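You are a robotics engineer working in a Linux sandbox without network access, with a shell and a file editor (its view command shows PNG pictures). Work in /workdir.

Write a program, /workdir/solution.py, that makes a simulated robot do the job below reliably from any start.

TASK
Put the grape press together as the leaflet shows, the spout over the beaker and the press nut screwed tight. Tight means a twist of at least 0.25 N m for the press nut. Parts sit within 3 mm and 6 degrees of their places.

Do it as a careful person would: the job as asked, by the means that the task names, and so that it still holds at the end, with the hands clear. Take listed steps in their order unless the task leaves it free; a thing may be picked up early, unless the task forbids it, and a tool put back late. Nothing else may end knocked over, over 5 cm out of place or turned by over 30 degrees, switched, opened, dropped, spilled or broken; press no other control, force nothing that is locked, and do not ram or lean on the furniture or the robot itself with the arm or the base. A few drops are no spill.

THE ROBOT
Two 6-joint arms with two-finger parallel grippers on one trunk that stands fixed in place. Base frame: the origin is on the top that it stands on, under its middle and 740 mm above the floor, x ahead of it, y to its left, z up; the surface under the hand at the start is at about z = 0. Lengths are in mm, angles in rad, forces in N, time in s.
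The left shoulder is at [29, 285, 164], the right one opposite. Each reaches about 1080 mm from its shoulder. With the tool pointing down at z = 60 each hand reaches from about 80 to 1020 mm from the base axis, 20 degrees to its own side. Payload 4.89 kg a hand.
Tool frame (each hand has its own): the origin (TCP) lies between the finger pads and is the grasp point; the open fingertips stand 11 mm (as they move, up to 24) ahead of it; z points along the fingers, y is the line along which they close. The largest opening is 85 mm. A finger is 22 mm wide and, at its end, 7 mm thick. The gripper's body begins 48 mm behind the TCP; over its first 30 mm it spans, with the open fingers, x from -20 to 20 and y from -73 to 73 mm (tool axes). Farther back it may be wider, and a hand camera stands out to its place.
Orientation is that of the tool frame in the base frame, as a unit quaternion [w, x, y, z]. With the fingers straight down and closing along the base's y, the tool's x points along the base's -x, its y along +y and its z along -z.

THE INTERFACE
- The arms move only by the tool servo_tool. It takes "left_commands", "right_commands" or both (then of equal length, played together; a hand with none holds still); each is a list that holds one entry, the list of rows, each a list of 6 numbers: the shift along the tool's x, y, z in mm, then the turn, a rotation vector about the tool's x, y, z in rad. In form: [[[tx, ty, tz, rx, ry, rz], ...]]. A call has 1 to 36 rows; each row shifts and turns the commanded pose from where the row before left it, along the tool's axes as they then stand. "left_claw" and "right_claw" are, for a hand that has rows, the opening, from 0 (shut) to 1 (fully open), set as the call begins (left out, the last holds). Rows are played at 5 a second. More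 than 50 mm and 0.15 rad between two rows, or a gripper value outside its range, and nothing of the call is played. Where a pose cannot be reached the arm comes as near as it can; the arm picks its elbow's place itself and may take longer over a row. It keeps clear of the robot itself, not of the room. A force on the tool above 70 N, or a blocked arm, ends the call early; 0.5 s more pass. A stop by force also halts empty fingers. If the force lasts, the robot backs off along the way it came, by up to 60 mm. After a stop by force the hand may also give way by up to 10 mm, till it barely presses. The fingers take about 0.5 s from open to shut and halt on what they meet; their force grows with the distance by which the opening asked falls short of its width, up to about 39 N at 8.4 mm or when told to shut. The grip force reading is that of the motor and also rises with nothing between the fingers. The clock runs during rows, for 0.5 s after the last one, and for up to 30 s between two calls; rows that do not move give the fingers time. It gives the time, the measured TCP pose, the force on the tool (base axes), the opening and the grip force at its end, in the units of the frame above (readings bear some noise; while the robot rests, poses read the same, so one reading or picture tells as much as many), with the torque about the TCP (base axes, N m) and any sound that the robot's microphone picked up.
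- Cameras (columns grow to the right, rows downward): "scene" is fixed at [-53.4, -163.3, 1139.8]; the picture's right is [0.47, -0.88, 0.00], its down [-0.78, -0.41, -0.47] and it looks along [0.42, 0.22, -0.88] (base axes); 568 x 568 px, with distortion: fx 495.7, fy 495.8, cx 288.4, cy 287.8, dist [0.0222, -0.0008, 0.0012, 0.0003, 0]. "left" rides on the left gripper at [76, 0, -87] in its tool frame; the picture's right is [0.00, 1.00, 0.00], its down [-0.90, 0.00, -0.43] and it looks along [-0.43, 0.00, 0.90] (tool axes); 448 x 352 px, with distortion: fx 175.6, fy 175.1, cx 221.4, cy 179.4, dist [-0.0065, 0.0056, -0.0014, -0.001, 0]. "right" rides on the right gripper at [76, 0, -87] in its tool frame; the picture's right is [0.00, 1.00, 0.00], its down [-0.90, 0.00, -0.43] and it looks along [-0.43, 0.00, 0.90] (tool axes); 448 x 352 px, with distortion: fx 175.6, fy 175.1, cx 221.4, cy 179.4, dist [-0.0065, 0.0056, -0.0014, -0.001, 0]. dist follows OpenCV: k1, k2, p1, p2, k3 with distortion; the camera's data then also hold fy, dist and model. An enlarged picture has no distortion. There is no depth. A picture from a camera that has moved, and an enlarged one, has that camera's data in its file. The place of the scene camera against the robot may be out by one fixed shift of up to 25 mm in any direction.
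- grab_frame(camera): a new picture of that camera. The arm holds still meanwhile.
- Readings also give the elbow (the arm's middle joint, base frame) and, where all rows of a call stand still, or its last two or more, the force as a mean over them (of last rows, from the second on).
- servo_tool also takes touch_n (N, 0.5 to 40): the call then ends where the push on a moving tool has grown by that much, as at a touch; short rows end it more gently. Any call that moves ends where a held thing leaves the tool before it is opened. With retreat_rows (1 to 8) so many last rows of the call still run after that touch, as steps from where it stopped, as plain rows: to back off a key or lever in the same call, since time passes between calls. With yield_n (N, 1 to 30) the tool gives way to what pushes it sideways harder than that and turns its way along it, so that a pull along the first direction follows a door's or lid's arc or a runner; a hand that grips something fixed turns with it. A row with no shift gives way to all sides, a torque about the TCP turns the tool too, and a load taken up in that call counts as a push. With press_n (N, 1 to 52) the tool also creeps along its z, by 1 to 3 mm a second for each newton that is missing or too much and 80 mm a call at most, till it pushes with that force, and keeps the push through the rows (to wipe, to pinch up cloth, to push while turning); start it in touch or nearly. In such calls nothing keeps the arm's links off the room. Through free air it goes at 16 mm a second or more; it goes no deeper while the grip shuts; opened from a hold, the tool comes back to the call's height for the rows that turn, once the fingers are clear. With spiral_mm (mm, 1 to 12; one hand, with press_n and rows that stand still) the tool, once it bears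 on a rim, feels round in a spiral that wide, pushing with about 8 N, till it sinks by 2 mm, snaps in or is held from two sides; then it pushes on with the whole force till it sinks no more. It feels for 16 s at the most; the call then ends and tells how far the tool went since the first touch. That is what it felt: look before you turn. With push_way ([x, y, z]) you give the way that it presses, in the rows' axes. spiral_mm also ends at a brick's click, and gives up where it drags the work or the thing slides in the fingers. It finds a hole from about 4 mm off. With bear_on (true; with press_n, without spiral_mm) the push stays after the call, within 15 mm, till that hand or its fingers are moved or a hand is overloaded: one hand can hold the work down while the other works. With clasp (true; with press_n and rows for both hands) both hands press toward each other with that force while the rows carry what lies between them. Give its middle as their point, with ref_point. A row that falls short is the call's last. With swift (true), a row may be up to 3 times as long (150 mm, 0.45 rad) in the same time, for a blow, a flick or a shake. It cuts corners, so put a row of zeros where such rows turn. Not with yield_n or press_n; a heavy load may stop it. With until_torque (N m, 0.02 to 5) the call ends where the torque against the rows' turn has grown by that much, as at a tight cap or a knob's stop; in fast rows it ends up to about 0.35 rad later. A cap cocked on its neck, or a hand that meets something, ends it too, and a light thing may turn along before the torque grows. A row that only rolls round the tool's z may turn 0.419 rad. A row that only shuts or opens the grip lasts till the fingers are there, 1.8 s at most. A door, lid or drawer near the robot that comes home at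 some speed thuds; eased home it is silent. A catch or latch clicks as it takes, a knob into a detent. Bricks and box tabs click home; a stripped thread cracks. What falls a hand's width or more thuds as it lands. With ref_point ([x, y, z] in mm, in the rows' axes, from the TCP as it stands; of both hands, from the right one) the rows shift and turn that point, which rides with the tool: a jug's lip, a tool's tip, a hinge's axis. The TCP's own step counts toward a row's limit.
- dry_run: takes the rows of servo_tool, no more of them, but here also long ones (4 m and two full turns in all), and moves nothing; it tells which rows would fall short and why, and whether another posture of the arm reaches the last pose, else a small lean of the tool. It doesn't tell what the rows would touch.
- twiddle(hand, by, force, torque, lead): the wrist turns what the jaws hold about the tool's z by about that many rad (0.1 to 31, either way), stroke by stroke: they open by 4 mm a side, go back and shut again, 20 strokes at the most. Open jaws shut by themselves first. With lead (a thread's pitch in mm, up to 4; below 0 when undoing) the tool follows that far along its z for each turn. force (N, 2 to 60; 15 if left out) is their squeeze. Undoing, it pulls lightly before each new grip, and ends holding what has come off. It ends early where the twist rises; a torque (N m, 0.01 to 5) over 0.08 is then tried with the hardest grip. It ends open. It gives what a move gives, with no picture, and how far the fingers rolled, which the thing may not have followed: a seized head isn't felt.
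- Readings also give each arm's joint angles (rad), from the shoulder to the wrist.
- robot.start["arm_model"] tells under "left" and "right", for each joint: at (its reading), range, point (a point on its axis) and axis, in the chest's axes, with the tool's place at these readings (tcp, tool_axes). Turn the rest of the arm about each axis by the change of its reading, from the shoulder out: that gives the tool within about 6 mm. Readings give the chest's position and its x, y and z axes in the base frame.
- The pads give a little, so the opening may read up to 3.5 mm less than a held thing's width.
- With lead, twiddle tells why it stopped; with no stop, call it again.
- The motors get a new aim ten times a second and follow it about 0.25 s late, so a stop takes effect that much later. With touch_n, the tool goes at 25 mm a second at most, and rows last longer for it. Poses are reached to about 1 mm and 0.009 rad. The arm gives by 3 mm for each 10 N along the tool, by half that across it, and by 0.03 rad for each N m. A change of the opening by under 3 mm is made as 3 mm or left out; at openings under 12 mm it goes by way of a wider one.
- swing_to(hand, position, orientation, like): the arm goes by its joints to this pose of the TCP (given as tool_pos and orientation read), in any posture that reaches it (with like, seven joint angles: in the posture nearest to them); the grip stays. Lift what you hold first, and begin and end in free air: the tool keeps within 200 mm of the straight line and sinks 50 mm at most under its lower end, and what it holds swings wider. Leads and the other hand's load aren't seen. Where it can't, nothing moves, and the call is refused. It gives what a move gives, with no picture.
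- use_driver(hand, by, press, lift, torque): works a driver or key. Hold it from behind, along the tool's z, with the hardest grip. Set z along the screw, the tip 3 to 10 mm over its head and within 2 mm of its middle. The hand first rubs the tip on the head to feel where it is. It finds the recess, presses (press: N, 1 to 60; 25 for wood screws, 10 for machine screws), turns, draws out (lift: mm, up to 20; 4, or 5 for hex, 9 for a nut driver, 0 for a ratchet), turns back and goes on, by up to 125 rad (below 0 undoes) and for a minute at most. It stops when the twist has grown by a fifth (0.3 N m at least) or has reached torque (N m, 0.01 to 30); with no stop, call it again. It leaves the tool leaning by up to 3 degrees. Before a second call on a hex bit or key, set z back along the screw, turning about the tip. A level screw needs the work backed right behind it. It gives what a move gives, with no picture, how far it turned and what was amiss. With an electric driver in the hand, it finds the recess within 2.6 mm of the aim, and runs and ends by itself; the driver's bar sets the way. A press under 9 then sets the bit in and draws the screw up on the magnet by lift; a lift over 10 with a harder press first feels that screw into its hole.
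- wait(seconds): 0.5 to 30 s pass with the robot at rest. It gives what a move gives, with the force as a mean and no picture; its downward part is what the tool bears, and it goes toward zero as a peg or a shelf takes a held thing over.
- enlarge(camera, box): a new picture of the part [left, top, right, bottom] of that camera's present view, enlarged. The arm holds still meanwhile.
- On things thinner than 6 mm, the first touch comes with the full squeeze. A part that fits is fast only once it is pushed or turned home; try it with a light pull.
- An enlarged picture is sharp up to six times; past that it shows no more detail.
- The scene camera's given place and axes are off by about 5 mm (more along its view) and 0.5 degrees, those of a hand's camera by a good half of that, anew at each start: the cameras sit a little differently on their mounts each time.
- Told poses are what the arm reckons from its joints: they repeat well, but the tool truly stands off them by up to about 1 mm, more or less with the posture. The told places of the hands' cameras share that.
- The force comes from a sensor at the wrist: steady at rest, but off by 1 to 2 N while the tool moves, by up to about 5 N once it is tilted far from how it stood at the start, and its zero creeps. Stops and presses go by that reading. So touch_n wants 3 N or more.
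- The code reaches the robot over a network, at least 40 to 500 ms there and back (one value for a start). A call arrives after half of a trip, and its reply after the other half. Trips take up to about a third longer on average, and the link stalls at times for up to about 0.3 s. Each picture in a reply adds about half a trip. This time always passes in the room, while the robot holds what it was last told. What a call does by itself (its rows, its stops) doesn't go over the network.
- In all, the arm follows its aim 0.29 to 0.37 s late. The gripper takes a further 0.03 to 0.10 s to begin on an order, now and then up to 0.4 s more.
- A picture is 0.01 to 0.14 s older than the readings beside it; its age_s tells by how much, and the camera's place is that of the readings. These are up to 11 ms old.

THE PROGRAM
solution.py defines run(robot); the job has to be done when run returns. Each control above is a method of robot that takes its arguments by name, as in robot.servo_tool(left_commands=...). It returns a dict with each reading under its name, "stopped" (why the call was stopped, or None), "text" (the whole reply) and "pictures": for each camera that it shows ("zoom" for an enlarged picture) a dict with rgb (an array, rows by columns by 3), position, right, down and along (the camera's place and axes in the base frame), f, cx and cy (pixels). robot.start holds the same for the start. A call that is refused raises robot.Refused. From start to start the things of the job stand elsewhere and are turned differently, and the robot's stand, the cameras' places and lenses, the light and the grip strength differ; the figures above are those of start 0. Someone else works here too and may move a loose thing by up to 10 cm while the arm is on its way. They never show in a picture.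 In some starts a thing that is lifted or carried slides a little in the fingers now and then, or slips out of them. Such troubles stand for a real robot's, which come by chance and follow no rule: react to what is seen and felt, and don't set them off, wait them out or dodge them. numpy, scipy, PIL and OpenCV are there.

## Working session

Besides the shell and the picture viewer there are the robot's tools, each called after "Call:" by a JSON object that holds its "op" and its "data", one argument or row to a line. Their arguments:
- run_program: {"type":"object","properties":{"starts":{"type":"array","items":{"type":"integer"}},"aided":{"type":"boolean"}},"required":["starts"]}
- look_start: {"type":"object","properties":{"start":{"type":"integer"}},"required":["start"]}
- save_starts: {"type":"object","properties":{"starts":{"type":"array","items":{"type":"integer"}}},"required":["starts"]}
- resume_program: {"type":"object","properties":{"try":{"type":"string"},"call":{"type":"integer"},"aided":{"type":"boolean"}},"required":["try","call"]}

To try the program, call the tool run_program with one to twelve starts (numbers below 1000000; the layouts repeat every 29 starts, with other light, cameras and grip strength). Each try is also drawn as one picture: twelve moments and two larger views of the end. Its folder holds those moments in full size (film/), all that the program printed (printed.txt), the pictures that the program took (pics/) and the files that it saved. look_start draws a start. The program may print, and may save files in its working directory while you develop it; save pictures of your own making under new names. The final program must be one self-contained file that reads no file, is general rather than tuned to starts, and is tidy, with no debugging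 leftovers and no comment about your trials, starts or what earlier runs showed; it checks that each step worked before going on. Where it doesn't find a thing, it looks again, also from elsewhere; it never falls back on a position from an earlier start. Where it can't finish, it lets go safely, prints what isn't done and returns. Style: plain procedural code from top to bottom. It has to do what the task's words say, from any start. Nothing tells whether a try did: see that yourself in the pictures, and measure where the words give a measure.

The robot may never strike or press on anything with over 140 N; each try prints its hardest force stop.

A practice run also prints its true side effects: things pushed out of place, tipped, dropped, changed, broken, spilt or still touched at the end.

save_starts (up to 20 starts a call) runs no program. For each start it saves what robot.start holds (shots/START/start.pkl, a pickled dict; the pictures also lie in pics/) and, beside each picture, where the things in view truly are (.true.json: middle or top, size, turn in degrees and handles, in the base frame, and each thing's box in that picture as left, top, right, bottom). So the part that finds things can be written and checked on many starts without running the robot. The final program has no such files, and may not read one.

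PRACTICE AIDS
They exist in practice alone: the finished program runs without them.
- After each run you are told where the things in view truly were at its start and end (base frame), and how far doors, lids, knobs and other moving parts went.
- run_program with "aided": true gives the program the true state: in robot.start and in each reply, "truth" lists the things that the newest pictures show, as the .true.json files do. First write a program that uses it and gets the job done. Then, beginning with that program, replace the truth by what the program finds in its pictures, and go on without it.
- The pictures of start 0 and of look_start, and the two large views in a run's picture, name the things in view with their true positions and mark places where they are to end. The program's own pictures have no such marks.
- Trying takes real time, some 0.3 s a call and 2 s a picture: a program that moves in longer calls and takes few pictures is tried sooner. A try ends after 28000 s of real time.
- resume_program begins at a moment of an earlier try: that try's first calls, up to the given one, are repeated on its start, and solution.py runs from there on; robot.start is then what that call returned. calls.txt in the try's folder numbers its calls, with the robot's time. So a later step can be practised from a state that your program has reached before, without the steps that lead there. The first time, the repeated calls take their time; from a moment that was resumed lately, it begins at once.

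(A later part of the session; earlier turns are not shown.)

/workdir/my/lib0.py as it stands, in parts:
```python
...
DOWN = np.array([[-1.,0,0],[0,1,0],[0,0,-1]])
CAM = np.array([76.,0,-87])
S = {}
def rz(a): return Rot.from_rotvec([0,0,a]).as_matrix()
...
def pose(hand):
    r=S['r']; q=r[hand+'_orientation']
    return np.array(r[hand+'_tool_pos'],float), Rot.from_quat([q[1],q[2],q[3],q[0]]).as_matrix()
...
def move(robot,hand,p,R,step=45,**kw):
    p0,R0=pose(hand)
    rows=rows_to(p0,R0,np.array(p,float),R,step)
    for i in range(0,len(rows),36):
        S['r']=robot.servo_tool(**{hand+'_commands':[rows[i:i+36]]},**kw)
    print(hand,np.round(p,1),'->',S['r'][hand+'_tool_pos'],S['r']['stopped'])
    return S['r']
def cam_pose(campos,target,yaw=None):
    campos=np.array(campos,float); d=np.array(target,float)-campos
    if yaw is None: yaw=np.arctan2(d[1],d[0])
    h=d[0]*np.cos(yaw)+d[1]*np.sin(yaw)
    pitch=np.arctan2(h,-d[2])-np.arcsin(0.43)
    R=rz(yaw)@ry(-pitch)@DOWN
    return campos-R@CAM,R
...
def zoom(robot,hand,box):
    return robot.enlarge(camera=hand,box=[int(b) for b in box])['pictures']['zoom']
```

View /workdir/my/v.png

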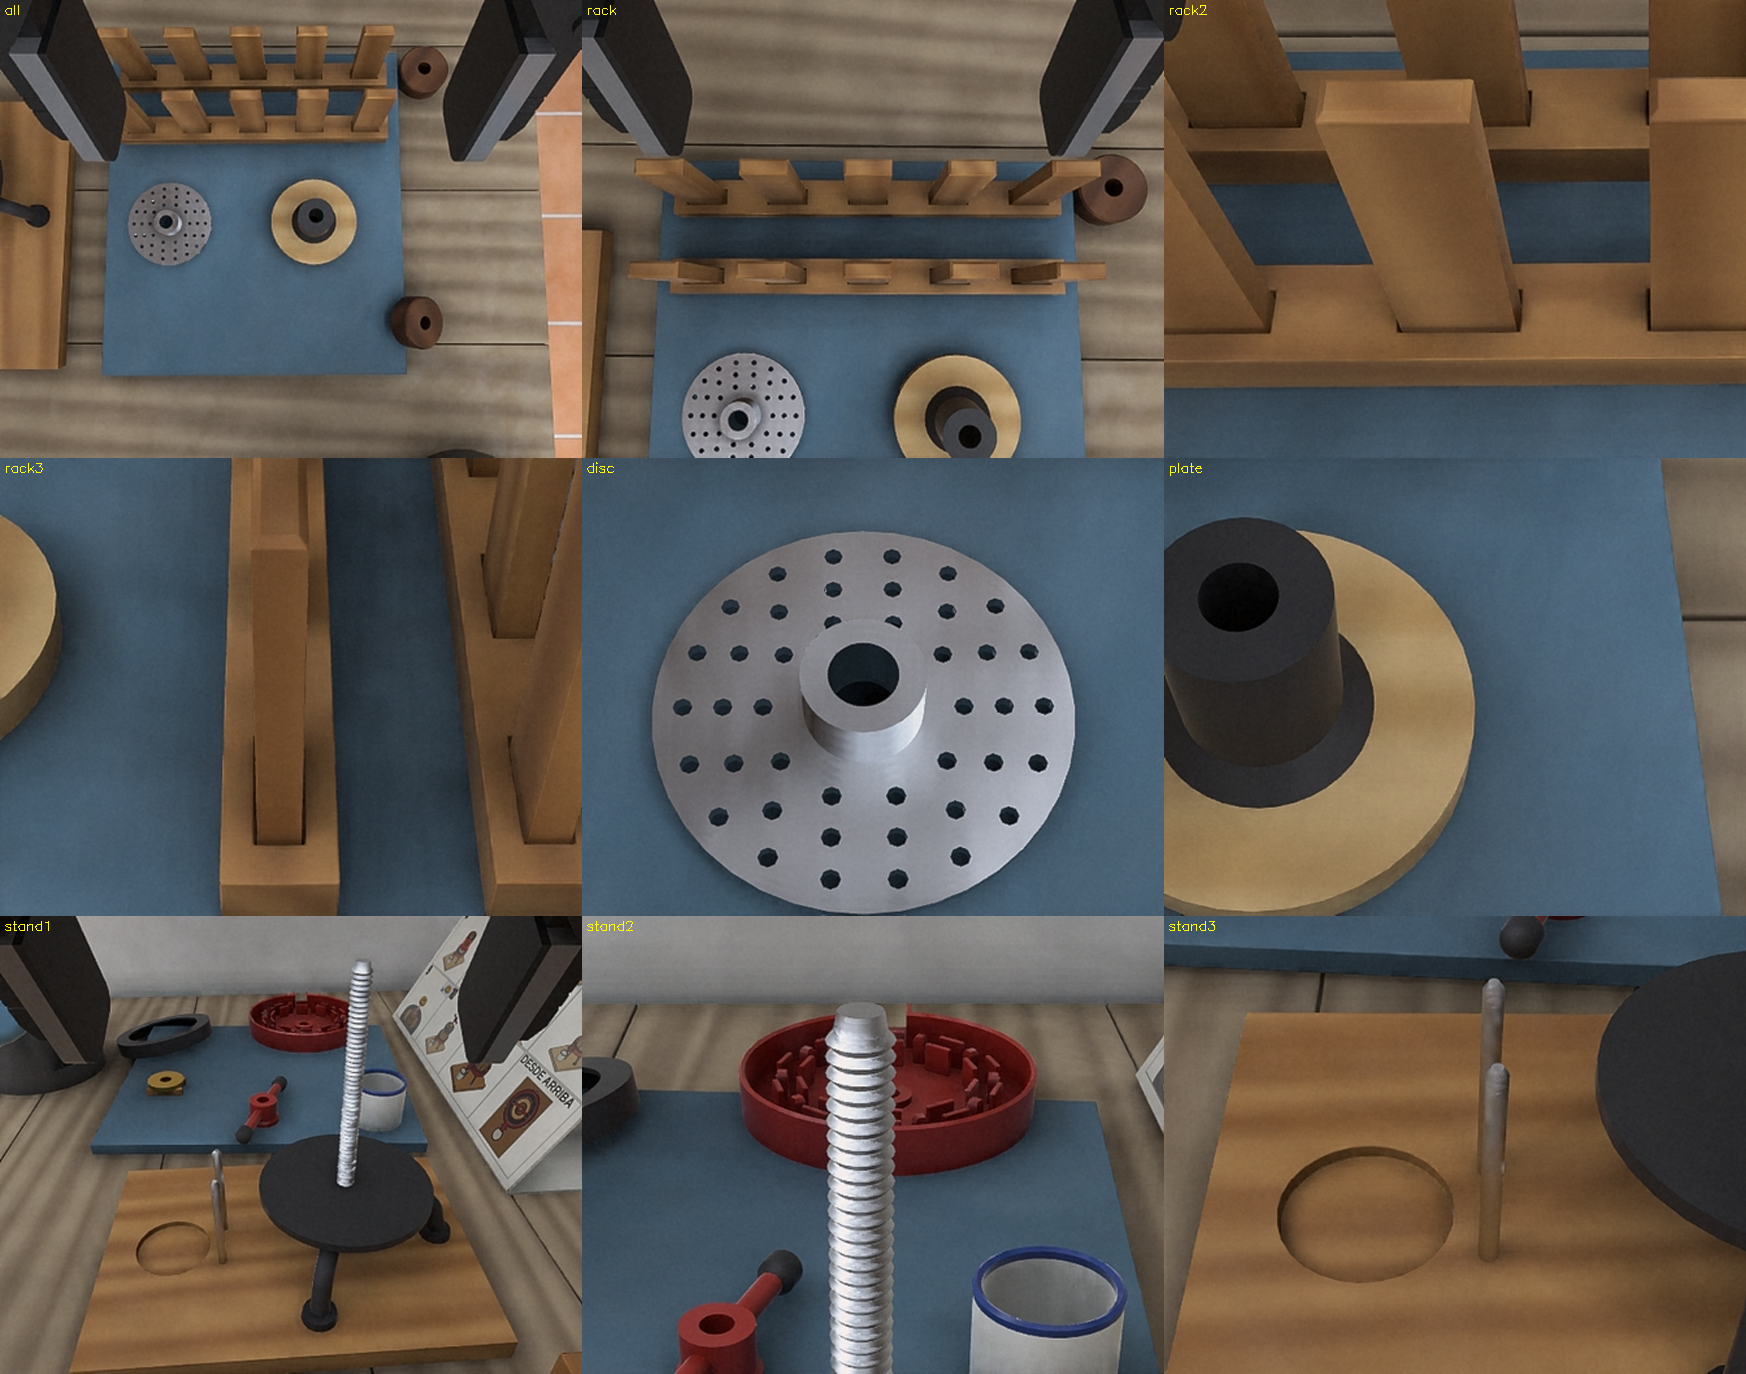

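```bash
cd /workdir; cat > my/t1.py <<'E'
import pickle,numpy as np,cv2
from scipy.spatial.transform import Rotation as Rot
np.set_printoptions(precision=3,suppress=True,linewidth=200)
crops=[]
for s in list(range(14))+[29,30,31]:
    d=pickle.load(open(f'shots/{s}/start.pkl','rb'))
    out=[]
    for h in ['left','right']:
        q=d[h+'_orientation'];R=Rot.from_quat([q[1],q[2],q[3],q[0]]).as_matrix();p=np.array(d[h+'_tool_pos'])
        c=d['pictures'][h]
        C=R.T@np.stack([c['right'],c['down'],c['along']],1)
        out+= [R.T@(c['position']-p), C[:,2], round(C[0,0],4)]
    print(s,*out,c['f'],c['fy'],c['cx'],c['cy'],c['rgb'].shape,d['left_tool_pos'],d['right_tool_pos'],d['arm_model']['left']['point'][0],d['arm_model']['right']['point'][0],d['chest position'])
    im=d['pictures']['left']['rgb']
    crops.append(im)
cv2.imwrite('my/v.png',np.vstack([np.hstack(crops[i*4:i*4+4]) for i in range(3)])[...,::-1])
E
python3 my/t1.py
```

```text
0 [ 75.199   0.477 -86.801] [-0.429  0.003  0.903] 0.0016 [ 77.928   0.744 -87.056] [-0.429  0.002  0.903] 0.0022 175.6 175.1 221.4 179.4 (352, 448, 3) [533.3, 174.0, 286.9] [534.4, -337.2, 316.6] [60.0, 420.0, 0.0] [60.0, -420.0, 0.0] [-0.3, -0.2, 164.1]
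1 [ 77.4  -0.1 -86.8] [-0.43   0.     0.903] -0.0013 [ 75.   -1.4 -87.3] [-0.43   0.001  0.903] -0.0005 175.6 175.1 221.4 179.4 (352, 448, 3) [538.2, 157.7, 353.9] [510.1, -363.4, 339.0] [60.0, 420.0, 0.0] [60.0, -420.0, 0.0] [-0.1, 0.2, 164.0]
2 [ 75.3   0.3 -86.7] [-0.431 -0.002  0.902] -0.0011 [ 77.7   0.3 -87.1] [-0.43  -0.001  0.903] -0.0007 175.6 175.1 221.4 179.4 (352, 448, 3) [548.2, 119.4, 313.5] [616.5, -485.5, 333.0] [60.0, 420.0, 0.0] [60.0, -420.0, 0.0] [0.2, -0.1, 163.9]
3 [ 77.    1.2 -86.8] [-0.43   0.001  0.903] 0.0014 [ 77.1  -1.7 -87.1] [-0.43   0.001  0.903] 0.0019 175.6 175.1 221.4 179.4 (352, 448, 3) [625.1, 146.6, 280.6] [508.9, -236.4, 303.2] [60.0, 420.0, 0.0] [60.0, -420.0, 0.0] [0.0, 0.1, 164.0]
4 [ 75.5   0.  -86.9] [-0.429  0.001  0.903] 0.0016 [ 77.4   1.1 -86.8] [-0.429  0.002  0.903] 0.0019 175.6 175.1 221.4 179.4 (352, 448, 3) [535.1, 168.6, 346.1] [566.2, -241.0, 310.2] [60.0, 420.0, 0.0] [60.0, -420.0, 0.0] [0.1, -0.0, 164.0]
5 [ 77.1   0.9 -86.6] [-0.429  0.002  0.903] 0.0006 [ 76.7  -1.6 -86.9] [-0.429  0.003  0.903] 0.0012 175.6 175.1 221.4 179.4 (352, 448, 3) [560.7, 19.3, 329.0] [525.2, -585.9, 277.9] [60.0, 420.0, 0.0] [60.0, -420.0, 0.0] [0.0, 0.0, 164.0]
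6 [ 76.1  -0.7 -86.3] [-0.431 -0.001  0.902] -0.0017 [ 75.3   1.4 -86.8] [-0.431 -0.     0.902] -0.0017 175.6 175.1 221.4 179.4 (352, 448, 3) [591.7, 306.1, 301.8] [676.9, -345.0, 267.5] [60.0, 420.0, 0.0] [60.0, -420.0, 0.0] [-0.2, -0.0, 164.1]
7 [ 76.127   0.427 -86.653] [-0.429  0.001  0.903] -0.0 [ 77.9  -0.2 -86.9] [-0.43   0.001  0.903] -0.0004 175.6 175.1 221.4 179.4 (352, 448, 3) [547.0, 126.2, 310.8] [504.7, -245.6, 300.0] [60.0, 420.0, 0.0] [60.0, -420.0, 0.0] [0.1, 0.1, 164.2]
8 [ 76.9  -0.1 -86.7] [-0.43   0.001  0.903] 0.0006 [ 75.602  -1.049 -87.1  ] [-0.431  0.001  0.902] -0.0014 175.6 175.1 221.4 179.4 (352, 448, 3) [551.6, 101.5, 258.8] [615.5, -300.9, 357.5] [60.0, 420.0, 0.0] [60.0, -420.0, 0.0] [-0.1, -0.1, 164.1]
9 [ 76.774   0.9   -86.847] [-0.431  0.     0.903] 0.0005 [ 77.8  -1.8 -85.7] [-0.43   0.001  0.903] 0.0001 175.6 175.1 221.4 179.4 (352, 448, 3) [557.9, 57.2, 342.3] [653.5, -282.0, 272.2] [60.0, 420.0, 0.0] [60.0, -420.0, 0.0] [0.2, -0.1, 163.9]
10 [ 76.4     0.926 -86.902] [-0.43  -0.001  0.903] 0.0013 [ 77.6  -1.1 -87. ] [-0.43  -0.002  0.903] 0.001 175.6 175.1 221.4 179.4 (352, 448, 3) [546.5, 127.6, 338.7] [653.5, -282.1, 272.2] [60.0, 420.0, 0.0] [60.0, -420.0, 0.0] [-0.1, -0.0, 163.8]
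11 [ 75.974  -0.9   -86.848] [-0.432 -0.003  0.902] -0.0013 [ 75.403   1.249 -86.9  ] [-0.431 -0.002  0.902] -0.0002 175.6 175.1 221.4 179.4 (352, 448, 3) [533.9, 172.0, 319.3] [502.0, -251.3, 299.9] [60.0, 420.0, 0.0] [60.0, -420.0, 0.0] [0.0, 0.1, 164.1]
12 [ 75.301   0.476 -86.901] [-0.43   0.     0.903] -0.0016 [ 77.827   0.644 -87.056] [-0.43   0.     0.903] -0.0003 175.6 175.1 221.4 179.4 (352, 448, 3) [555.9, 74.7, 309.5] [502.6, -366.2, 345.1] [60.0, 420.0, 0.0] [60.0, -420.0, 0.0] [0.1, -0.0, 164.0]
13 [ 76.1   0.7 -86.8] [-0.429  0.     0.903] 0.0002 [ 77.5  -0.6 -86.7] [-0.43  -0.001  0.903] -0.0008 175.6 175.1 221.4 179.4 (352, 448, 3) [549.4, 110.7, 331.6] [654.7, -397.8, 315.4] [60.0, 420.0, 0.0] [60.0, -420.0, 0.0] [0.0, -0.0, 163.9]
29 [ 75.703   0.639 -86.696] [-0.43  -0.001  0.903] 0.0005 [ 77.474   0.3   -87.045] [-0.43  -0.001  0.903] 0.0003 175.6 175.1 221.4 179.4 (352, 448, 3) [533.7, 171.4, 313.5] [664.4, -351.9, 262.6] [60.0, 420.0, 0.0] [60.0, -420.0, 0.0] [0.2, 0.1, 163.9]
30 [ 76.272   0.852 -86.548] [-0.432 -0.001  0.902] -0.0 [ 78.   -0.5 -87. ] [-0.432  0.     0.902] 0.0003 175.6 175.1 221.4 179.4 (352, 448, 3) [532.8, 175.8, 350.7] [504.3, -246.4, 296.8] [60.0, 420.0, 0.0] [60.0, -420.0, 0.0] [0.1, 0.1, 164.2]
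31 [ 76.8     0.154 -86.5  ] [-0.43   0.     0.903] -0.0011 [ 76.226  -1.3   -86.953] [-0.429  0.001  0.903] -0.001 175.6 175.1 221.4 179.4 (352, 448, 3) [553.8, 91.2, 320.6] [610.1, -428.6, 272.9] [60.0, 420.0, 0.0] [60.0, -420.0, 0.0] [0.1, 0.0, 164.0]
```

View /workdir/my/v.png

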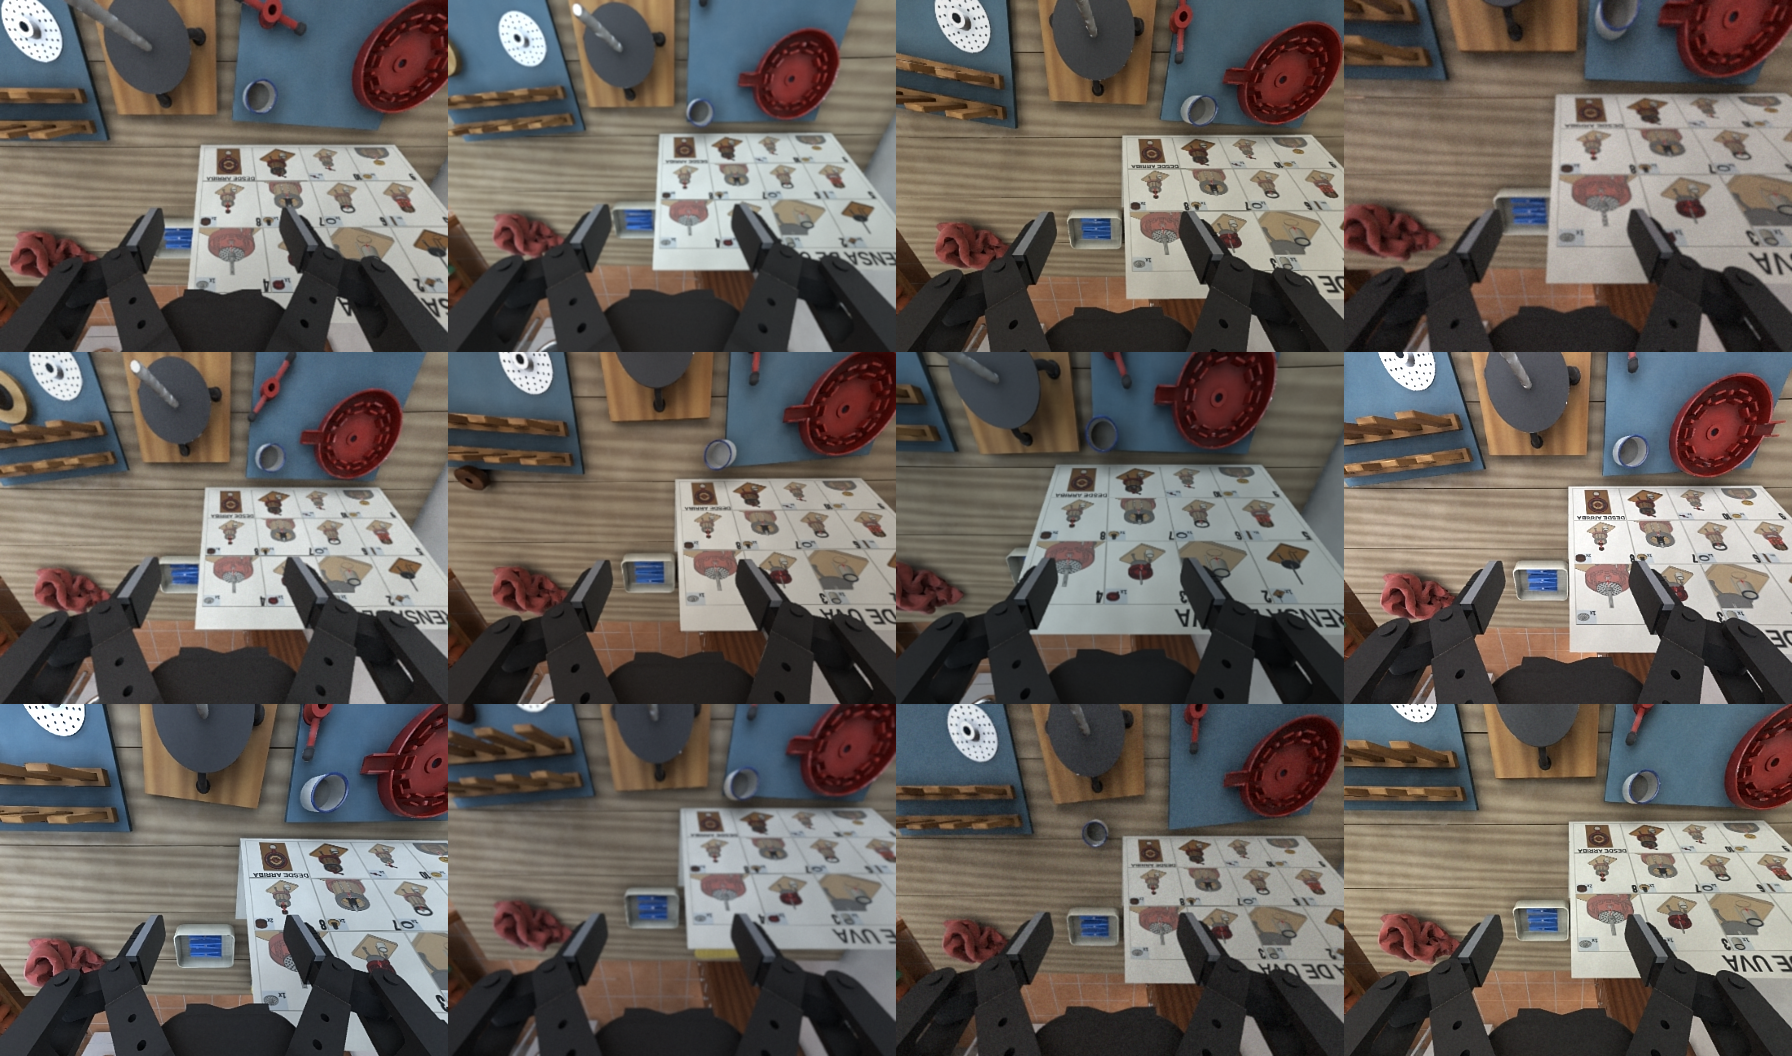

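```bash
cd /workdir; cat >> my/lib0.py <<'E'
import pickle
LOG=[]
def view(robot,hand,target,radius,tag):
    p,R=pose(hand)
    cp=p+R@CAM; ax=R@np.array([[0,1,0],[-.903,0,-.43],[-.43,0,.903]]).T
    d=(np.array(target,float)-cp)@ax
    u,v=221.4+175.6*d[0]/d[2],179.4+175.1*d[1]/d[2]
    h=max(29.4,175.6*radius/d[2]); w=h*448/352
    u=np.clip(u,w,448-w); v=np.clip(v,h,352-h)
    z=zoom(robot,hand,[round(u-w),round(v-h),round(u+w),round(v+h)])
    z=dict(z); z.update(tag=tag,hand=hand,p=p,R=R,joints=S['r'][hand+'_joint angles'],width=S['r'][hand+'_gripper_width'])
    LOG.append(z)
    return z
def save(): pickle.dump(LOG,open('log.pkl','wb'))
E
cat my/lib0.py > solution.py; cat >> solution.py <<'E'
def run(robot):
    S['r']=robot.start
    move(robot,'left',[420,350,380],DOWN)
    move(robot,'right',[400,-250,380],DOWN)
    T=np.array([358,-129,17.])
    for z in (150,260):
        for yaw in (0,-1.2,-2.4,1.2,2.4):
            move(robot,'right',[358,-129,z],rz(yaw)@DOWN)
            S['r']=robot.wait(seconds=0.5)
            view(robot,'right',T,50,'disc')
    move(robot,'right',[358,-129,260],DOWN)
    for dx,dy in ((-100,0),(80,0),(0,-120),(-60,90)):
        move(robot,'right',[358+dx,-129+dy,200],DOWN)
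        S['r']=robot.wait(seconds=0.5)
        view(robot,'right',T,50,'disc')
    for c,yaw in (([258,-129,220],0),([358,-129,240],0),([358,-260,220],np.pi/2),([280,-220,220],0.8),([430,-220,260],2.2)):
        move(robot,'right',*cam_pose(c,T+[20*np.cos(yaw),20*np.sin(yaw),0],yaw))
        S['r']=robot.wait(seconds=0.5)
        view(robot,'right',T,50,'disc')
    move(robot,'right',[400,-250,380],DOWN)
    view(robot,'right',np.array([400,-250,380-10.]),55,'fingers')
    for claw in (0.6,0.3,0.1,0.0):
        S['r']=robot.servo_tool(right_commands=[[[0]*6]*3],right_claw=claw)
        view(robot,'right',np.array([400,-250,380-10.]),20+40*claw,'fingers')
    # side view of the right gripper by the left camera
    move(robot,'right',[400,-100,330],rz(np.pi/2)@DOWN)
    move(robot,'left',[400,250,400],DOWN)
    move(robot,'left',*cam_pose([400,200,470],[400,-100,420],-np.pi/2))
    for claw in (0.0,0.1,0.3,0.6,1.0):
        S['r']=robot.servo_tool(right_commands=[[[0]*6]*3],right_claw=claw)
        print(claw,S['r']['right_gripper_width'],S['r']['right_tool_pos'])
        view(robot,'left',[400,-100,380],100,'side')
        LOG[-1]['other']=pose('right')
    move(robot,'right',[400,-100,330],DOWN,right_claw=0.2)
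    view(robot,'left',[400,-100,420],140,'side2');LOG[-1]['other']=pose('right')
    move(robot,'right',[400,-100,330],rz(-np.pi/2)@DOWN,right_claw=0.2)
    view(robot,'left',[400,-100,420],140,'side2');LOG[-1]['other']=pose('right')
    save()
E
```

```text
(no output)
```

Call:
{"op": "run_program", "data": {
  "starts": [0]
}}

```text
start 0: the program ran to its end; ended at 113 s after 87 calls; force stops 0; side effects: none; picture: runs/007_start0/film.png
truly, at the start (base frame, mm): press stand middle [350.0, 70.0, 112.0], turned -90.0 degrees; juice pan middle [403.0, 500.0, 27.0], turned 178.0 degrees; top hoop middle [210.0, 463.0, 22.0], turned -22.0 degrees; enamel beaker middle [454.0, 240.0, 38.0], turned -94.0 degrees; thrust washer middle [229.0, 323.0, 25.0], turned -94.0 degrees; stave middle [453.0, -102.0, 64.0], turned -90.0 degrees; stave middle [453.0, -158.0, 64.0], turned -90.0 degrees; stave middle [454.0, -214.0, 64.0], turned -90.0 degrees; stave middle [454.0, -270.0, 64.0], turned -90.0 degrees; stave middle [454.0, -326.0, 64.0], turned -90.0 degrees; stave middle [508.0, -101.0, 64.0], turned -90.0 degrees; stave middle [508.0, -157.0, 64.0], turned -90.0 degrees; stave middle [509.0, -213.0, 64.0], turned -90.0 degrees; stave middle [509.0, -269.0, 64.0], turned -90.0 degrees; stave middle [509.0, -325.0, 64.0], turned -90.0 degrees; strainer disc middle [358.0, -129.0, 23.0], turned -90.0 degrees
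truly, at the end (base frame, mm): press stand middle [350.0, 70.0, 112.0], turned -90.0 degrees; juice pan middle [403.0, 500.0, 27.0], turned 178.0 degrees; top hoop middle [210.0, 463.0, 22.0], turned -22.0 degrees; enamel beaker middle [454.0, 240.0, 38.0], turned -94.0 degrees; thrust washer middle [229.0, 323.0, 25.0], turned -94.0 degrees; stave middle [453.0, -102.0, 64.0], turned -90.0 degrees; stave middle [453.0, -158.0, 64.0], turned -90.0 degrees; stave middle [454.0, -214.0, 64.0], turned -90.0 degrees; stave middle [454.0, -270.0, 64.0], turned -90.0 degrees; stave middle [454.0, -326.0, 64.0], turned -90.0 degrees; stave middle [508.0, -101.0, 64.0], turned -90.0 degrees; stave middle [508.0, -157.0, 64.0], turned -90.0 degrees; stave middle [509.0, -213.0, 64.0], turned -90.0 degrees; stave middle [509.0, -269.0, 64.0], turned -90.0 degrees; stave middle [509.0, -325.0, 64.0], turned -90.0 degrees; strainer disc middle [358.0, -129.0, 23.0], turned -90.0 degrees
left [420 350 380] -> [419.5, 349.0, 380.8] None
right [ 400 -250  380] -> [399.0, -250.0, 380.1] None
right [ 358 -129  150] -> [356.8, -128.4, 151.0] None
right [ 358 -129  150] -> [357.5, -129.0, 149.8] None
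right [ 358 -129  150] -> [358.5, -129.1, 149.8] None
right [ 358 -129  150] -> [359.7, -131.2, 149.7] None
right [ 358 -129  150] -> [360.0, -132.1, 149.7] None
right [ 358 -129  260] -> [358.3, -129.5, 259.7] None
right [ 358 -129  260] -> [358.2, -129.0, 259.3] None
right [ 358 -129  260] -> [358.0, -128.6, 260.6] None
right [ 358 -129  260] -> [358.5, -129.7, 261.2] None
right [ 358 -129  260] -> [358.8, -130.5, 261.0] None
right [ 358 -129  260] -> [358.0, -129.1, 259.0] None
right [ 258 -129  200] -> [256.9, -128.2, 199.2] None
right [ 438 -129  200] -> [439.3, -129.3, 199.9] None
right [ 358 -249  200] -> [357.7, -248.2, 199.5] None
right [298 -39 200] -> [297.2, -39.0, 199.9] None
right [ 341.5 -129.   140.1] -> [341.1, -129.1, 140.5] None
right [ 399. -129.  132.] -> [399.0, -129.0, 132.1] None
right [ 358.  -168.6  149.4] -> [358.4, -168.2, 149.4] None
right [ 341.8 -156.3  146. ] -> [341.6, -156.6, 146.3] None
right [ 382.  -154.1  178.2] -> [381.9, -154.0, 177.9] None
right [ 400 -250  380] -> [399.0, -250.4, 379.7] None
right [ 400 -100  330] -> [400.3, -99.5, 330.8] None
left [400 250 400] -> [400.1, 250.2, 399.2] None
left [400.   85.2 482.5] -> [399.2, 85.2, 482.0] None
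0.0 0.0 [400.3, -99.8, 330.8]
0.1 8.0 [400.2, -99.8, 330.8]
0.3 25.9 [400.2, -99.8, 330.7]
0.6 50.9 [400.2, -99.8, 330.7]
1.0 84.8 [400.2, -99.8, 330.7]
right [ 400 -100  330] -> [400.4, -100.1, 329.9] None
right [ 400 -100  330] -> [400.4, -100.2, 329.6] None
```

```bash
cd /workdir; cat > my/t2.py <<'E'
import pickle,numpy as np,cv2
from scipy.spatial.transform import Rotation as Rot
np.set_printoptions(precision=2,suppress=True,linewidth=200)
L=pickle.load(open('runs/007_start0/log.pkl','rb'))
N=np.array([[0,1,0],[-.9028,0,-.43],[-.43,0,.9028]]).T
for c in L:
    C=c['R'].T@np.stack([c['right'],c['down'],c['along']],1)
    print(c['tag'],c['p'],c['R'].T@(c['position']-c['p']),(c['position']-c['p']-c['R']@[76,0,-87]),1000*Rot.from_matrix(C@N.T).as_rotvec(),c['f'],c['joints'][-1])
ims=[c['rgb'] for c in L if c['tag']!='disc']
cv2.imwrite('my/v.png',np.vstack([np.hstack(ims[i*4:i*4+4]) for i in range(3)])[...,::-1])
E
python3 my/t2.py
```

```text
disc [ 357.1 -128.5  151.1] [ 77.8    0.82 -86.88] [-1.8   0.82 -0.11] [-0.89  1.98 -1.71] 810.8 0.447
disc [ 357.4 -128.9  149.9] [ 77.52  -1.14 -86.59] [-1.62  0.99 -0.41] [ 1.54  1.04 -1.88] 810.8 1.641
disc [ 358.5 -129.1  149.8] [ 75.7   -1.67 -86.76] [-1.35  1.03 -0.24] [ 1.48 -1.96 -2.43] 818.6 2.847
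disc [ 359.7 -131.1  149.7] [ 75.21  -1.38 -86.85] [-1.37  0.81 -0.14] [ 2.16 -1.77 -2.02] 809.8 3.06
disc [ 359.9 -132.1  149.7] [ 75.53  -1.54 -86.95] [-1.17  1.11 -0.04] [ 1.85 -1.69 -1.7 ] 810.4 3.056
disc [ 358.5 -129.6  259.6] [ 77.88   0.65 -87.04] [-1.88  0.67  0.05] [-1.87  0.56 -0.88] 1044.8 0.45
disc [ 358.3 -129.   259.3] [ 77.9   -1.26 -86.92] [-1.87  1.3  -0.09] [-0.4   0.56 -0.97] 1044.8 1.642
disc [ 358.  -128.6  260.6] [ 75.43  -1.3  -86.68] [-1.3   0.57 -0.32] [2.29 0.95 0.22] 1044.8 2.848
disc [ 358.5 -129.6  261. ] [ 75.3   -1.33 -87.09] [-1.27  0.8   0.09] [ 3.12  0.27 -1.47] 1048.7 3.056
disc [ 358.8 -130.5  261. ] [ 75.4   -1.63 -87.05] [-1.33  1.11  0.06] [ 1.14 -0.31 -0.78] 1047.6 3.063
disc [ 257.1 -128.1  199.3] [ 77.58   0.59 -87.07] [-1.58  0.6   0.06] [-2.12  2.02 -2.26] 1041.9 0.595
disc [ 438.4 -129.3  200. ] [ 77.92   0.96 -86.83] [-1.92  0.95 -0.15] [-0.63 -0.   -1.5 ] 845.2 0.365
disc [ 357.8 -248.   199.4] [ 77.73   0.69 -86.86] [-1.73  0.7  -0.15] [-1.6   1.47 -1.15] 961.2 0.127
disc [297.6 -39.1 199.9] [ 77.7    0.91 -87.2 ] [-1.7  0.9  0.2] [-1.6   1.34 -1.77] 1041.9 0.705
disc [ 341.1 -129.1  140.4] [ 77.56   0.7  -87.43] [-1.59  0.71  0.29] [-2.7   0.62 -0.73] 789.6 0.494
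disc [ 398.7 -129.   132. ] [ 77.98   0.6  -86.54] [-2.02  0.6   0.25] [-1.47  1.61 -1.81] 778.3 0.319
disc [ 358.4 -168.2  149.4] [ 75.59   1.42 -86.76] [-1.42  0.45 -0.15] [-1.99 -2.47 -1.72] 843.3 -1.346
disc [ 341.7 -156.7  146.3] [ 77.05   1.7  -86.83] [-1.92  0.45 -0.33] [-1.24 -0.68 -1.42] 827.1 -0.45
disc [ 382.2 -154.2  178.1] [ 74.9    1.12 -86.94] [-1.55  0.24  0.02] [ 0.8  -2.06 -0.39] 932.7 -1.874
fingers [ 399.  -250.4  379.7] [ 77.78   0.54 -86.97] [-1.78  0.55 -0.04] [-1.89  1.35 -1.84] 383.4 0.105
fingers [ 398.7 -250.2  379.7] [ 77.78   0.7  -86.87] [-1.78  0.7  -0.14] [-1.78  1.12 -0.76] 479.4 0.105
fingers [ 398.7 -250.2  379.7] [ 77.78   0.7  -86.87] [-1.78  0.7  -0.14] [-1.78  1.12 -0.76] 659.0 0.105
fingers [ 398.7 -250.2  379.7] [ 77.78   0.7  -86.87] [-1.78  0.7  -0.14] [-1.78  1.12 -0.76] 877.5 0.105
fingers [ 398.7 -250.2  379.6] [ 77.78   0.7  -86.97] [-1.78  0.7  -0.04] [-1.78  1.12 -0.76] 1040.5 0.105
side [399.2  85.3 482. ] [ 76.51   0.84 -87.18] [ 0.84  0.45 -0.32] [ 1.26  0.87 -2.47] 545.0 -1.564
side [399.2  85.4 482. ] [ 76.51   0.84 -87.18] [ 0.84  0.45 -0.32] [ 1.26  0.87 -2.47] 545.0 -1.564
side [399.2  85.4 482. ] [ 76.51   0.84 -87.18] [ 0.84  0.45 -0.32] [ 1.26  0.87 -2.47] 545.0 -1.564
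side [399.2  85.4 482. ] [ 76.51   0.84 -87.18] [ 0.84  0.45 -0.32] [ 1.26  0.87 -2.47] 545.0 -1.564
side [399.2  85.4 482. ] [ 76.51   0.84 -87.18] [ 0.84  0.45 -0.32] [ 1.26  0.87 -2.47] 545.0 -1.564
side2 [399.2  85.4 482. ] [ 76.46   0.84 -87.1 ] [ 0.84  0.35 -0.32] [ 1.3   0.87 -2.45] 379.2 -1.564
side2 [399.2  85.4 482. ] [ 76.51   0.74 -87.18] [ 0.74  0.45 -0.32] [ 1.26  0.87 -2.47] 379.2 -1.564
```

View /workdir/my/v.png

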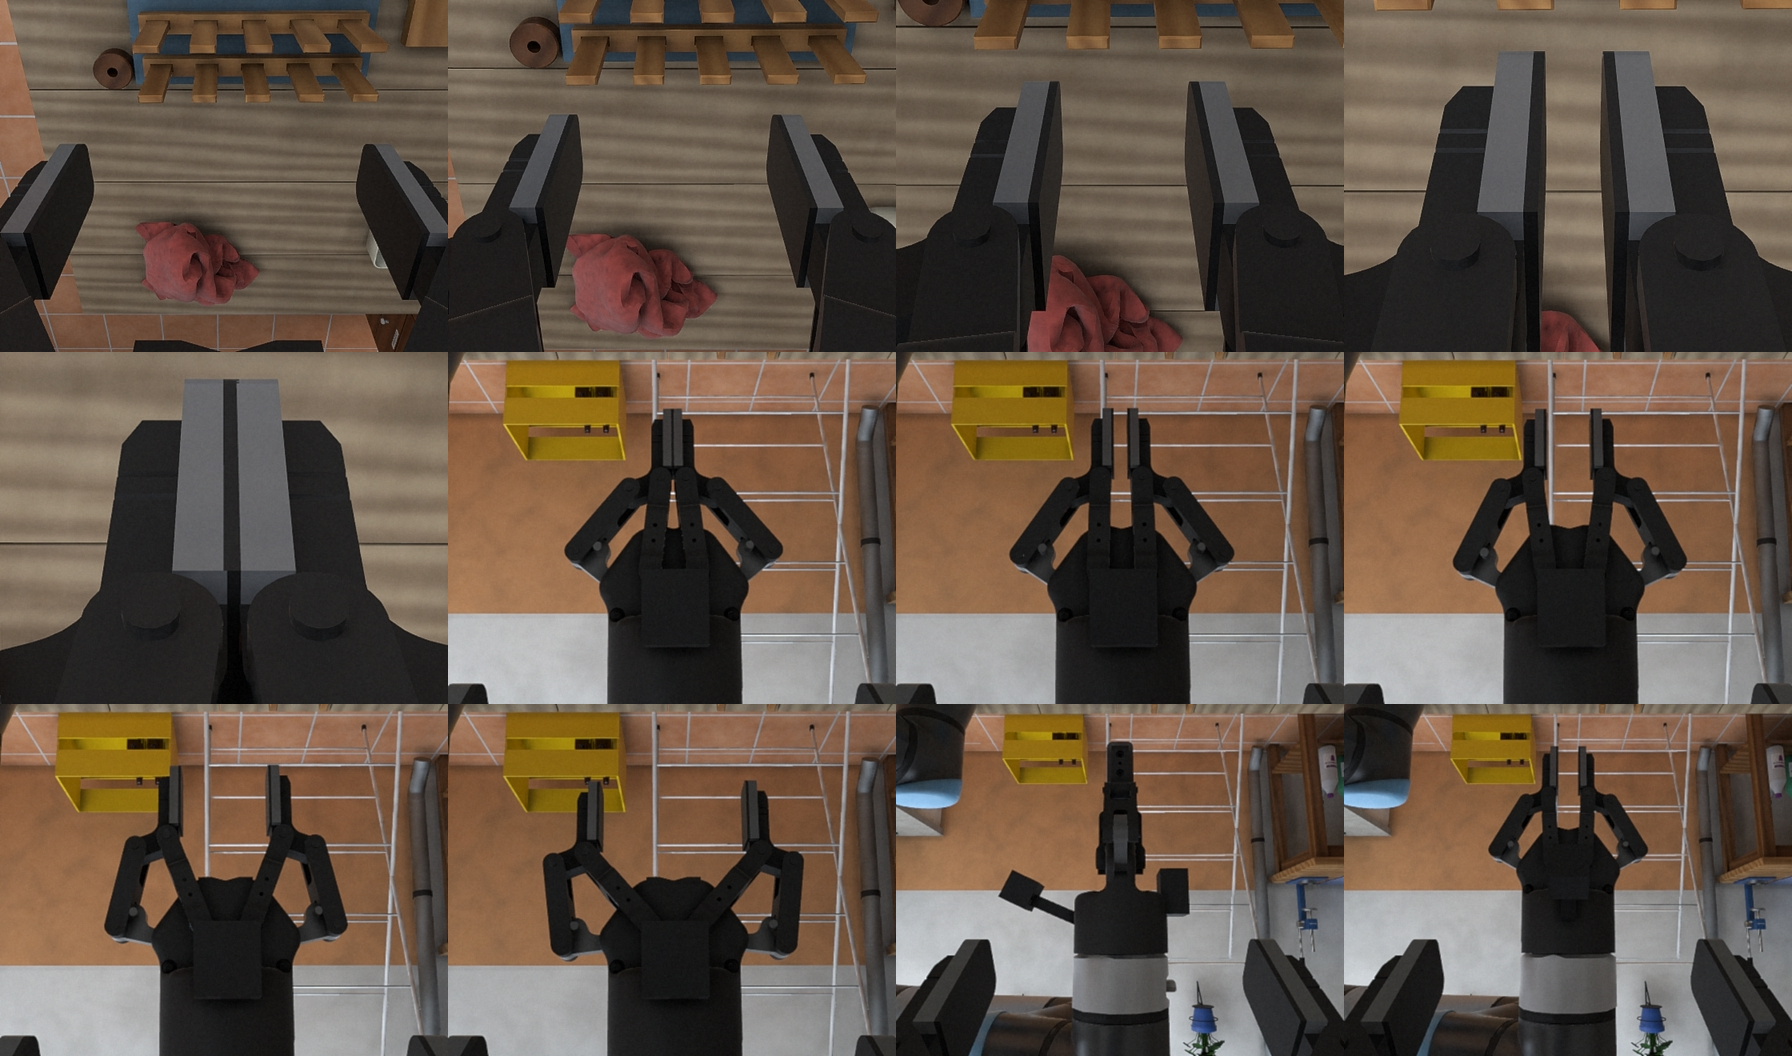

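```bash
cd /workdir; cat > my/ef.py <<'E'
import pickle,numpy as np,cv2
from scipy.spatial.transform import Rotation as Rot
from scipy.optimize import least_squares
np.set_printoptions(precision=2,suppress=True,linewidth=200)
NOM=np.array([[0,1,0],[-.9028,0,-.43],[-.43,0,.9028]]).T
def rot(v): return Rot.from_rotvec(v).as_matrix()
def campose(c,m,src='cam'):
    C=np.stack([c['right'],c['down'],c['along']],1); u,_,vt=np.linalg.svd(C); C=u@vt
    R=C@NOM.T
    pos=c['position'] if src=='cam' else c['p']+R@[76,0,-87]
    return pos+R@m[:3], R@rot(np.array(m[3:6])/1000)@NOM
def proj(c,m,P,src='cam'):
    o,C=campose(c,m,src); d=(P-o)@C
    return np.stack([c['cx']+c['f']*d[:,0]/d[:,2],c['cy']+c['f']*d[:,1]/d[:,2]],1)
def ring(c,r,n=72,R=np.eye(3),a0=0,a1=2*np.pi):
    a=a0+(a1-a0)*(np.arange(n)+.5)/n
    return np.array(c)+r*np.stack([np.cos(a),np.sin(a),0*a],1)@R.T, np.stack([-np.sin(a),np.cos(a),0*a],1)@R.T
def search(c,uv,nrm,k,pol=0):
    if 'lab' not in c: c['lab']=cv2.GaussianBlur(c['rgb'].astype(np.float32),(0,0),0.8)
    s=np.arange(-k-1,k+1.01,0.5)
    t=np.stack([-nrm[:,1],nrm[:,0]],1)
    prof=0
    for o in (-1.5,0,1.5):
        xy=(uv[:,None]+s[None,:,None]*nrm[:,None]+o*t[:,None]).astype(np.float32)
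        prof=prof+cv2.remap(c['lab'],xy[...,0],xy[...,1],cv2.INTER_LINEAR,borderMode=cv2.BORDER_REPLICATE)/3
    g=prof[:,2:]-prof[:,:-2]; s=s[1:-1]
    mag=np.linalg.norm(g,axis=2)
    if pol: mag=mag*(pol*g.sum(2)>0)
    w=mag*np.exp(-0.5*(s/(k*0.7))**2)
    pk=(mag[:,1:-1]>=mag[:,2:])&(mag[:,1:-1]>=mag[:,:-2])
    i=np.argmax(w[:,1:-1]*pk,1)+1; r=np.arange(len(uv))
    a,b,d=mag[r,i-1],mag[r,i],mag[r,i+1]
    off=s[i]+0.5*np.clip(0.5*(a-d)/np.minimum(a-2*b+d,-1e-6),-1,1)
    H,W=c['rgb'].shape[:2]
    ok=pk[r,i-1]&(b>2)&(uv[:,0]>3)&(uv[:,0]<W-4)&(uv[:,1]>3)&(uv[:,1]<H-4)
    return uv+off[:,None]*nrm,ok
def fit(views,model,x0,ks=(20,10,5,3,3),prior=None,src='cam',verbose=True):
    """model(x,c)->(mount,P,T)"""
    x=np.array(x0,float)
    for k in ks:
        obs=[]
        for c in views:
            m,P,T=model(x,c); uv=proj(c,m,P,src); t=proj(c,m,P+0.1*T,src)-uv; t/=np.linalg.norm(t,axis=1)[:,None]
            n=np.stack([t[:,1],-t[:,0]],1); e,ok=search(c,uv,n,k); obs.append((e,n,ok))
        def res(x,split=False):
            out=[]
            for c,(e,n,ok) in zip(views,obs):
                m,P,T=model(x,c); out.append(((proj(c,m,P,src)-e)*n).sum(1)[ok])
            if split: return out
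            if prior is not None: out.append(prior(x))
            return np.concatenate(out)
        x=least_squares(res,x,loss='cauchy',f_scale=max(0.5,k/5),diff_step=None,x_scale=1.0,max_nfev=15).x
    if verbose: print('med res',np.array([np.median(abs(r)) if len(r) else -1 for r in res(x,True)]))
    return x
def draw(views,model,x,out='my/v.png',cols=4,src='cam',scale=1):
    ims=[]
    for c in views:
        im=cv2.resize(c['rgb'],None,fx=scale,fy=scale,interpolation=cv2.INTER_CUBIC); m,P,T=model(x,c)
        for u,v in (proj(c,m,P,src)+.5)*scale-.5:
            if abs(u)<5000 and abs(v)<5000: cv2.circle(im,(int(round(u*16)),int(round(v*16))),12,(0,255,0),-1,cv2.LINE_AA,4)
        ims.append(im)
    while len(ims)%cols: ims.append(0*ims[0])
    cv2.imwrite(out,np.vstack([np.hstack(ims[i:i+cols]) for i in range(0,len(ims),cols)])[...,::-1])
def cat(*L): return np.vstack([l[0] for l in L]),np.vstack([l[1] for l in L])
E
cat > my/t3.py <<'E'
import sys; sys.path.insert(0,'my')
from ef import *
L=[c for c in pickle.load(open('runs/007_start0/log.pkl','rb')) if c['tag']=='disc']
def model0(x,c):
    return (x[:6],)+ring([x[6],x[7],x[8]],42.5)
def model(x,c):
    return (x[:6],)+cat(ring([x[6],x[7],x[8]],x[9]),ring([x[6],x[7],x[10]],x[11],36),ring([x[6],x[7],x[10]],x[12],24))
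for src in ('cam','tool'):
    x=fit(L,model0,[0,0,0,0,0,0,358,-129,17],ks=(30,20,10,5),src=src);print(x)
    x=fit(L,model,list(x)+[42.5,31,12,6.7],ks=(8,5,3,3),src=src);print(src,x)
    for c in L:
        y=fit([c],lambda y,c:model(np.r_[x[:6],y[:3],x[9],x[10]-x[8]+y[2],x[11:]],c),x[6:9],ks=(4,3),src=src,verbose=False)
        print(c['p'],y-x[6:9])
    if src=='cam': draw(L[::2][:8],model,x)
E
python3 my/t3.py
```

```text
med res [0.27 0.48 0.17 0.26 0.15 0.61 0.8  0.54 0.63 0.47 1.55 2.4  2.   0.98 0.47 0.69 0.2  0.41 0.32]
[   0.73   -1.13   -3.62   -1.17   -4.64    0.46  357.03 -128.16   18.46]
med res [0.38 0.33 0.13 0.31 0.12 0.11 0.33 0.25 0.16 0.4  0.15 0.57 0.17 0.73 0.57 0.67 0.28 0.33 0.15]
cam [  -0.42   -1.12   -1.4    -0.95   -3.01   -0.05  356.99 -128.19   18.21   42.05   32.25   12.03    6.69]
[ 357.1 -128.5  151.1] [ 0.16  0.09 -0.04]
[ 357.4 -128.9  149.9] [-0.05 -0.02 -0.37]
[ 358.5 -129.1  149.8] [ 0.05 -0.02  0.04]
[ 359.7 -131.1  149.7] [ 0.05 -0.14  0.01]
[ 359.9 -132.1  149.7] [0.03 0.04 0.15]
[ 358.5 -129.6  259.6] [ 0.   -0.01  0.01]
[ 358.3 -129.   259.3] [-0.04  0.06 -0.32]
[ 358.  -128.6  260.6] [-0.11  0.04 -0.1 ]
[ 358.5 -129.6  261. ] [ 0.03 -0.06 -0.09]
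[ 358.8 -130.5  261. ] [-0.12  0.03  0.25]
[ 257.1 -128.1  199.3] [ 0.24  0.01 -0.28]
[ 438.4 -129.3  200. ] [-0.25  0.01 -0.26]
[ 357.8 -248.   199.4] [ 0.11  0.04 -0.17]
[297.6 -39.1 199.9] [ 0.13  0.2  -0.29]
[ 341.1 -129.1  140.4] [ 0.15 -0.02  0.19]
[ 398.7 -129.   132. ] [-0.06 -0.26  0.  ]
[ 358.4 -168.2  149.4] [ 0.1  -0.29  0.35]
[ 341.7 -156.7  146.3] [-0.13  0.   -0.03]
[ 382.2 -154.2  178.1] [ 0.12 -0.09  0.34]
med res [0.4  0.23 0.19 0.46 0.27 0.66 0.65 0.41 0.69 0.52 1.1  2.58 2.56 1.16 0.4  0.39 0.15 0.68 0.44]
[   0.85   -1.04   -3.02   -0.94   -4.     -0.54  358.71 -129.01   17.82]
med res [0.64 0.1  0.22 0.53 0.33 0.1  0.29 0.67 0.11 0.49 0.2  0.78 0.15 0.41 0.21 0.26 0.13 0.76 0.46]
tool [  -0.25   -0.79   -0.78   -0.01   -2.64   -0.18  358.64 -129.05   17.56   42.04   31.62   12.03    6.69]
[ 357.1 -128.5  151.1] [0.22 0.06 0.2 ]
[ 357.4 -128.9  149.9] [-0.02  0.05  0.1 ]
[ 358.5 -129.1  149.8] [0.12 0.04 0.11]
[ 359.7 -131.1  149.7] [ 0.22 -0.02  0.  ]
[ 359.9 -132.1  149.7] [-0.01 -0.15  0.04]
[ 358.5 -129.6  259.6] [-0.02 -0.    0.  ]
[ 358.3 -129.   259.3] [ 0.03 -0.17 -0.2 ]
[ 358.  -128.6  260.6] [-0.14  0.29  0.27]
[ 358.5 -129.6  261. ] [-0.01 -0.02 -0.17]
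[ 358.8 -130.5  261. ] [-0.12 -0.12  0.17]
[ 257.1 -128.1  199.3] [ 0.09  0.03 -0.26]
[ 438.4 -129.3  200. ] [-0.25 -0.16 -0.08]
[ 357.8 -248.   199.4] [ 0.04  0.1  -0.08]
[297.6 -39.1 199.9] [ 0.03 -0.   -0.32]
[ 341.1 -129.1  140.4] [-0.05 -0.   -0.08]
[ 398.7 -129.   132. ] [ 0.02 -0.11 -0.05]
[ 358.4 -168.2  149.4] [ 0.03 -0.16  0.2 ]
[ 341.7 -156.7  146.3] [0.07 0.23 0.16]
[ 382.2 -154.2  178.1] [0.12 0.13 0.1 ]
```

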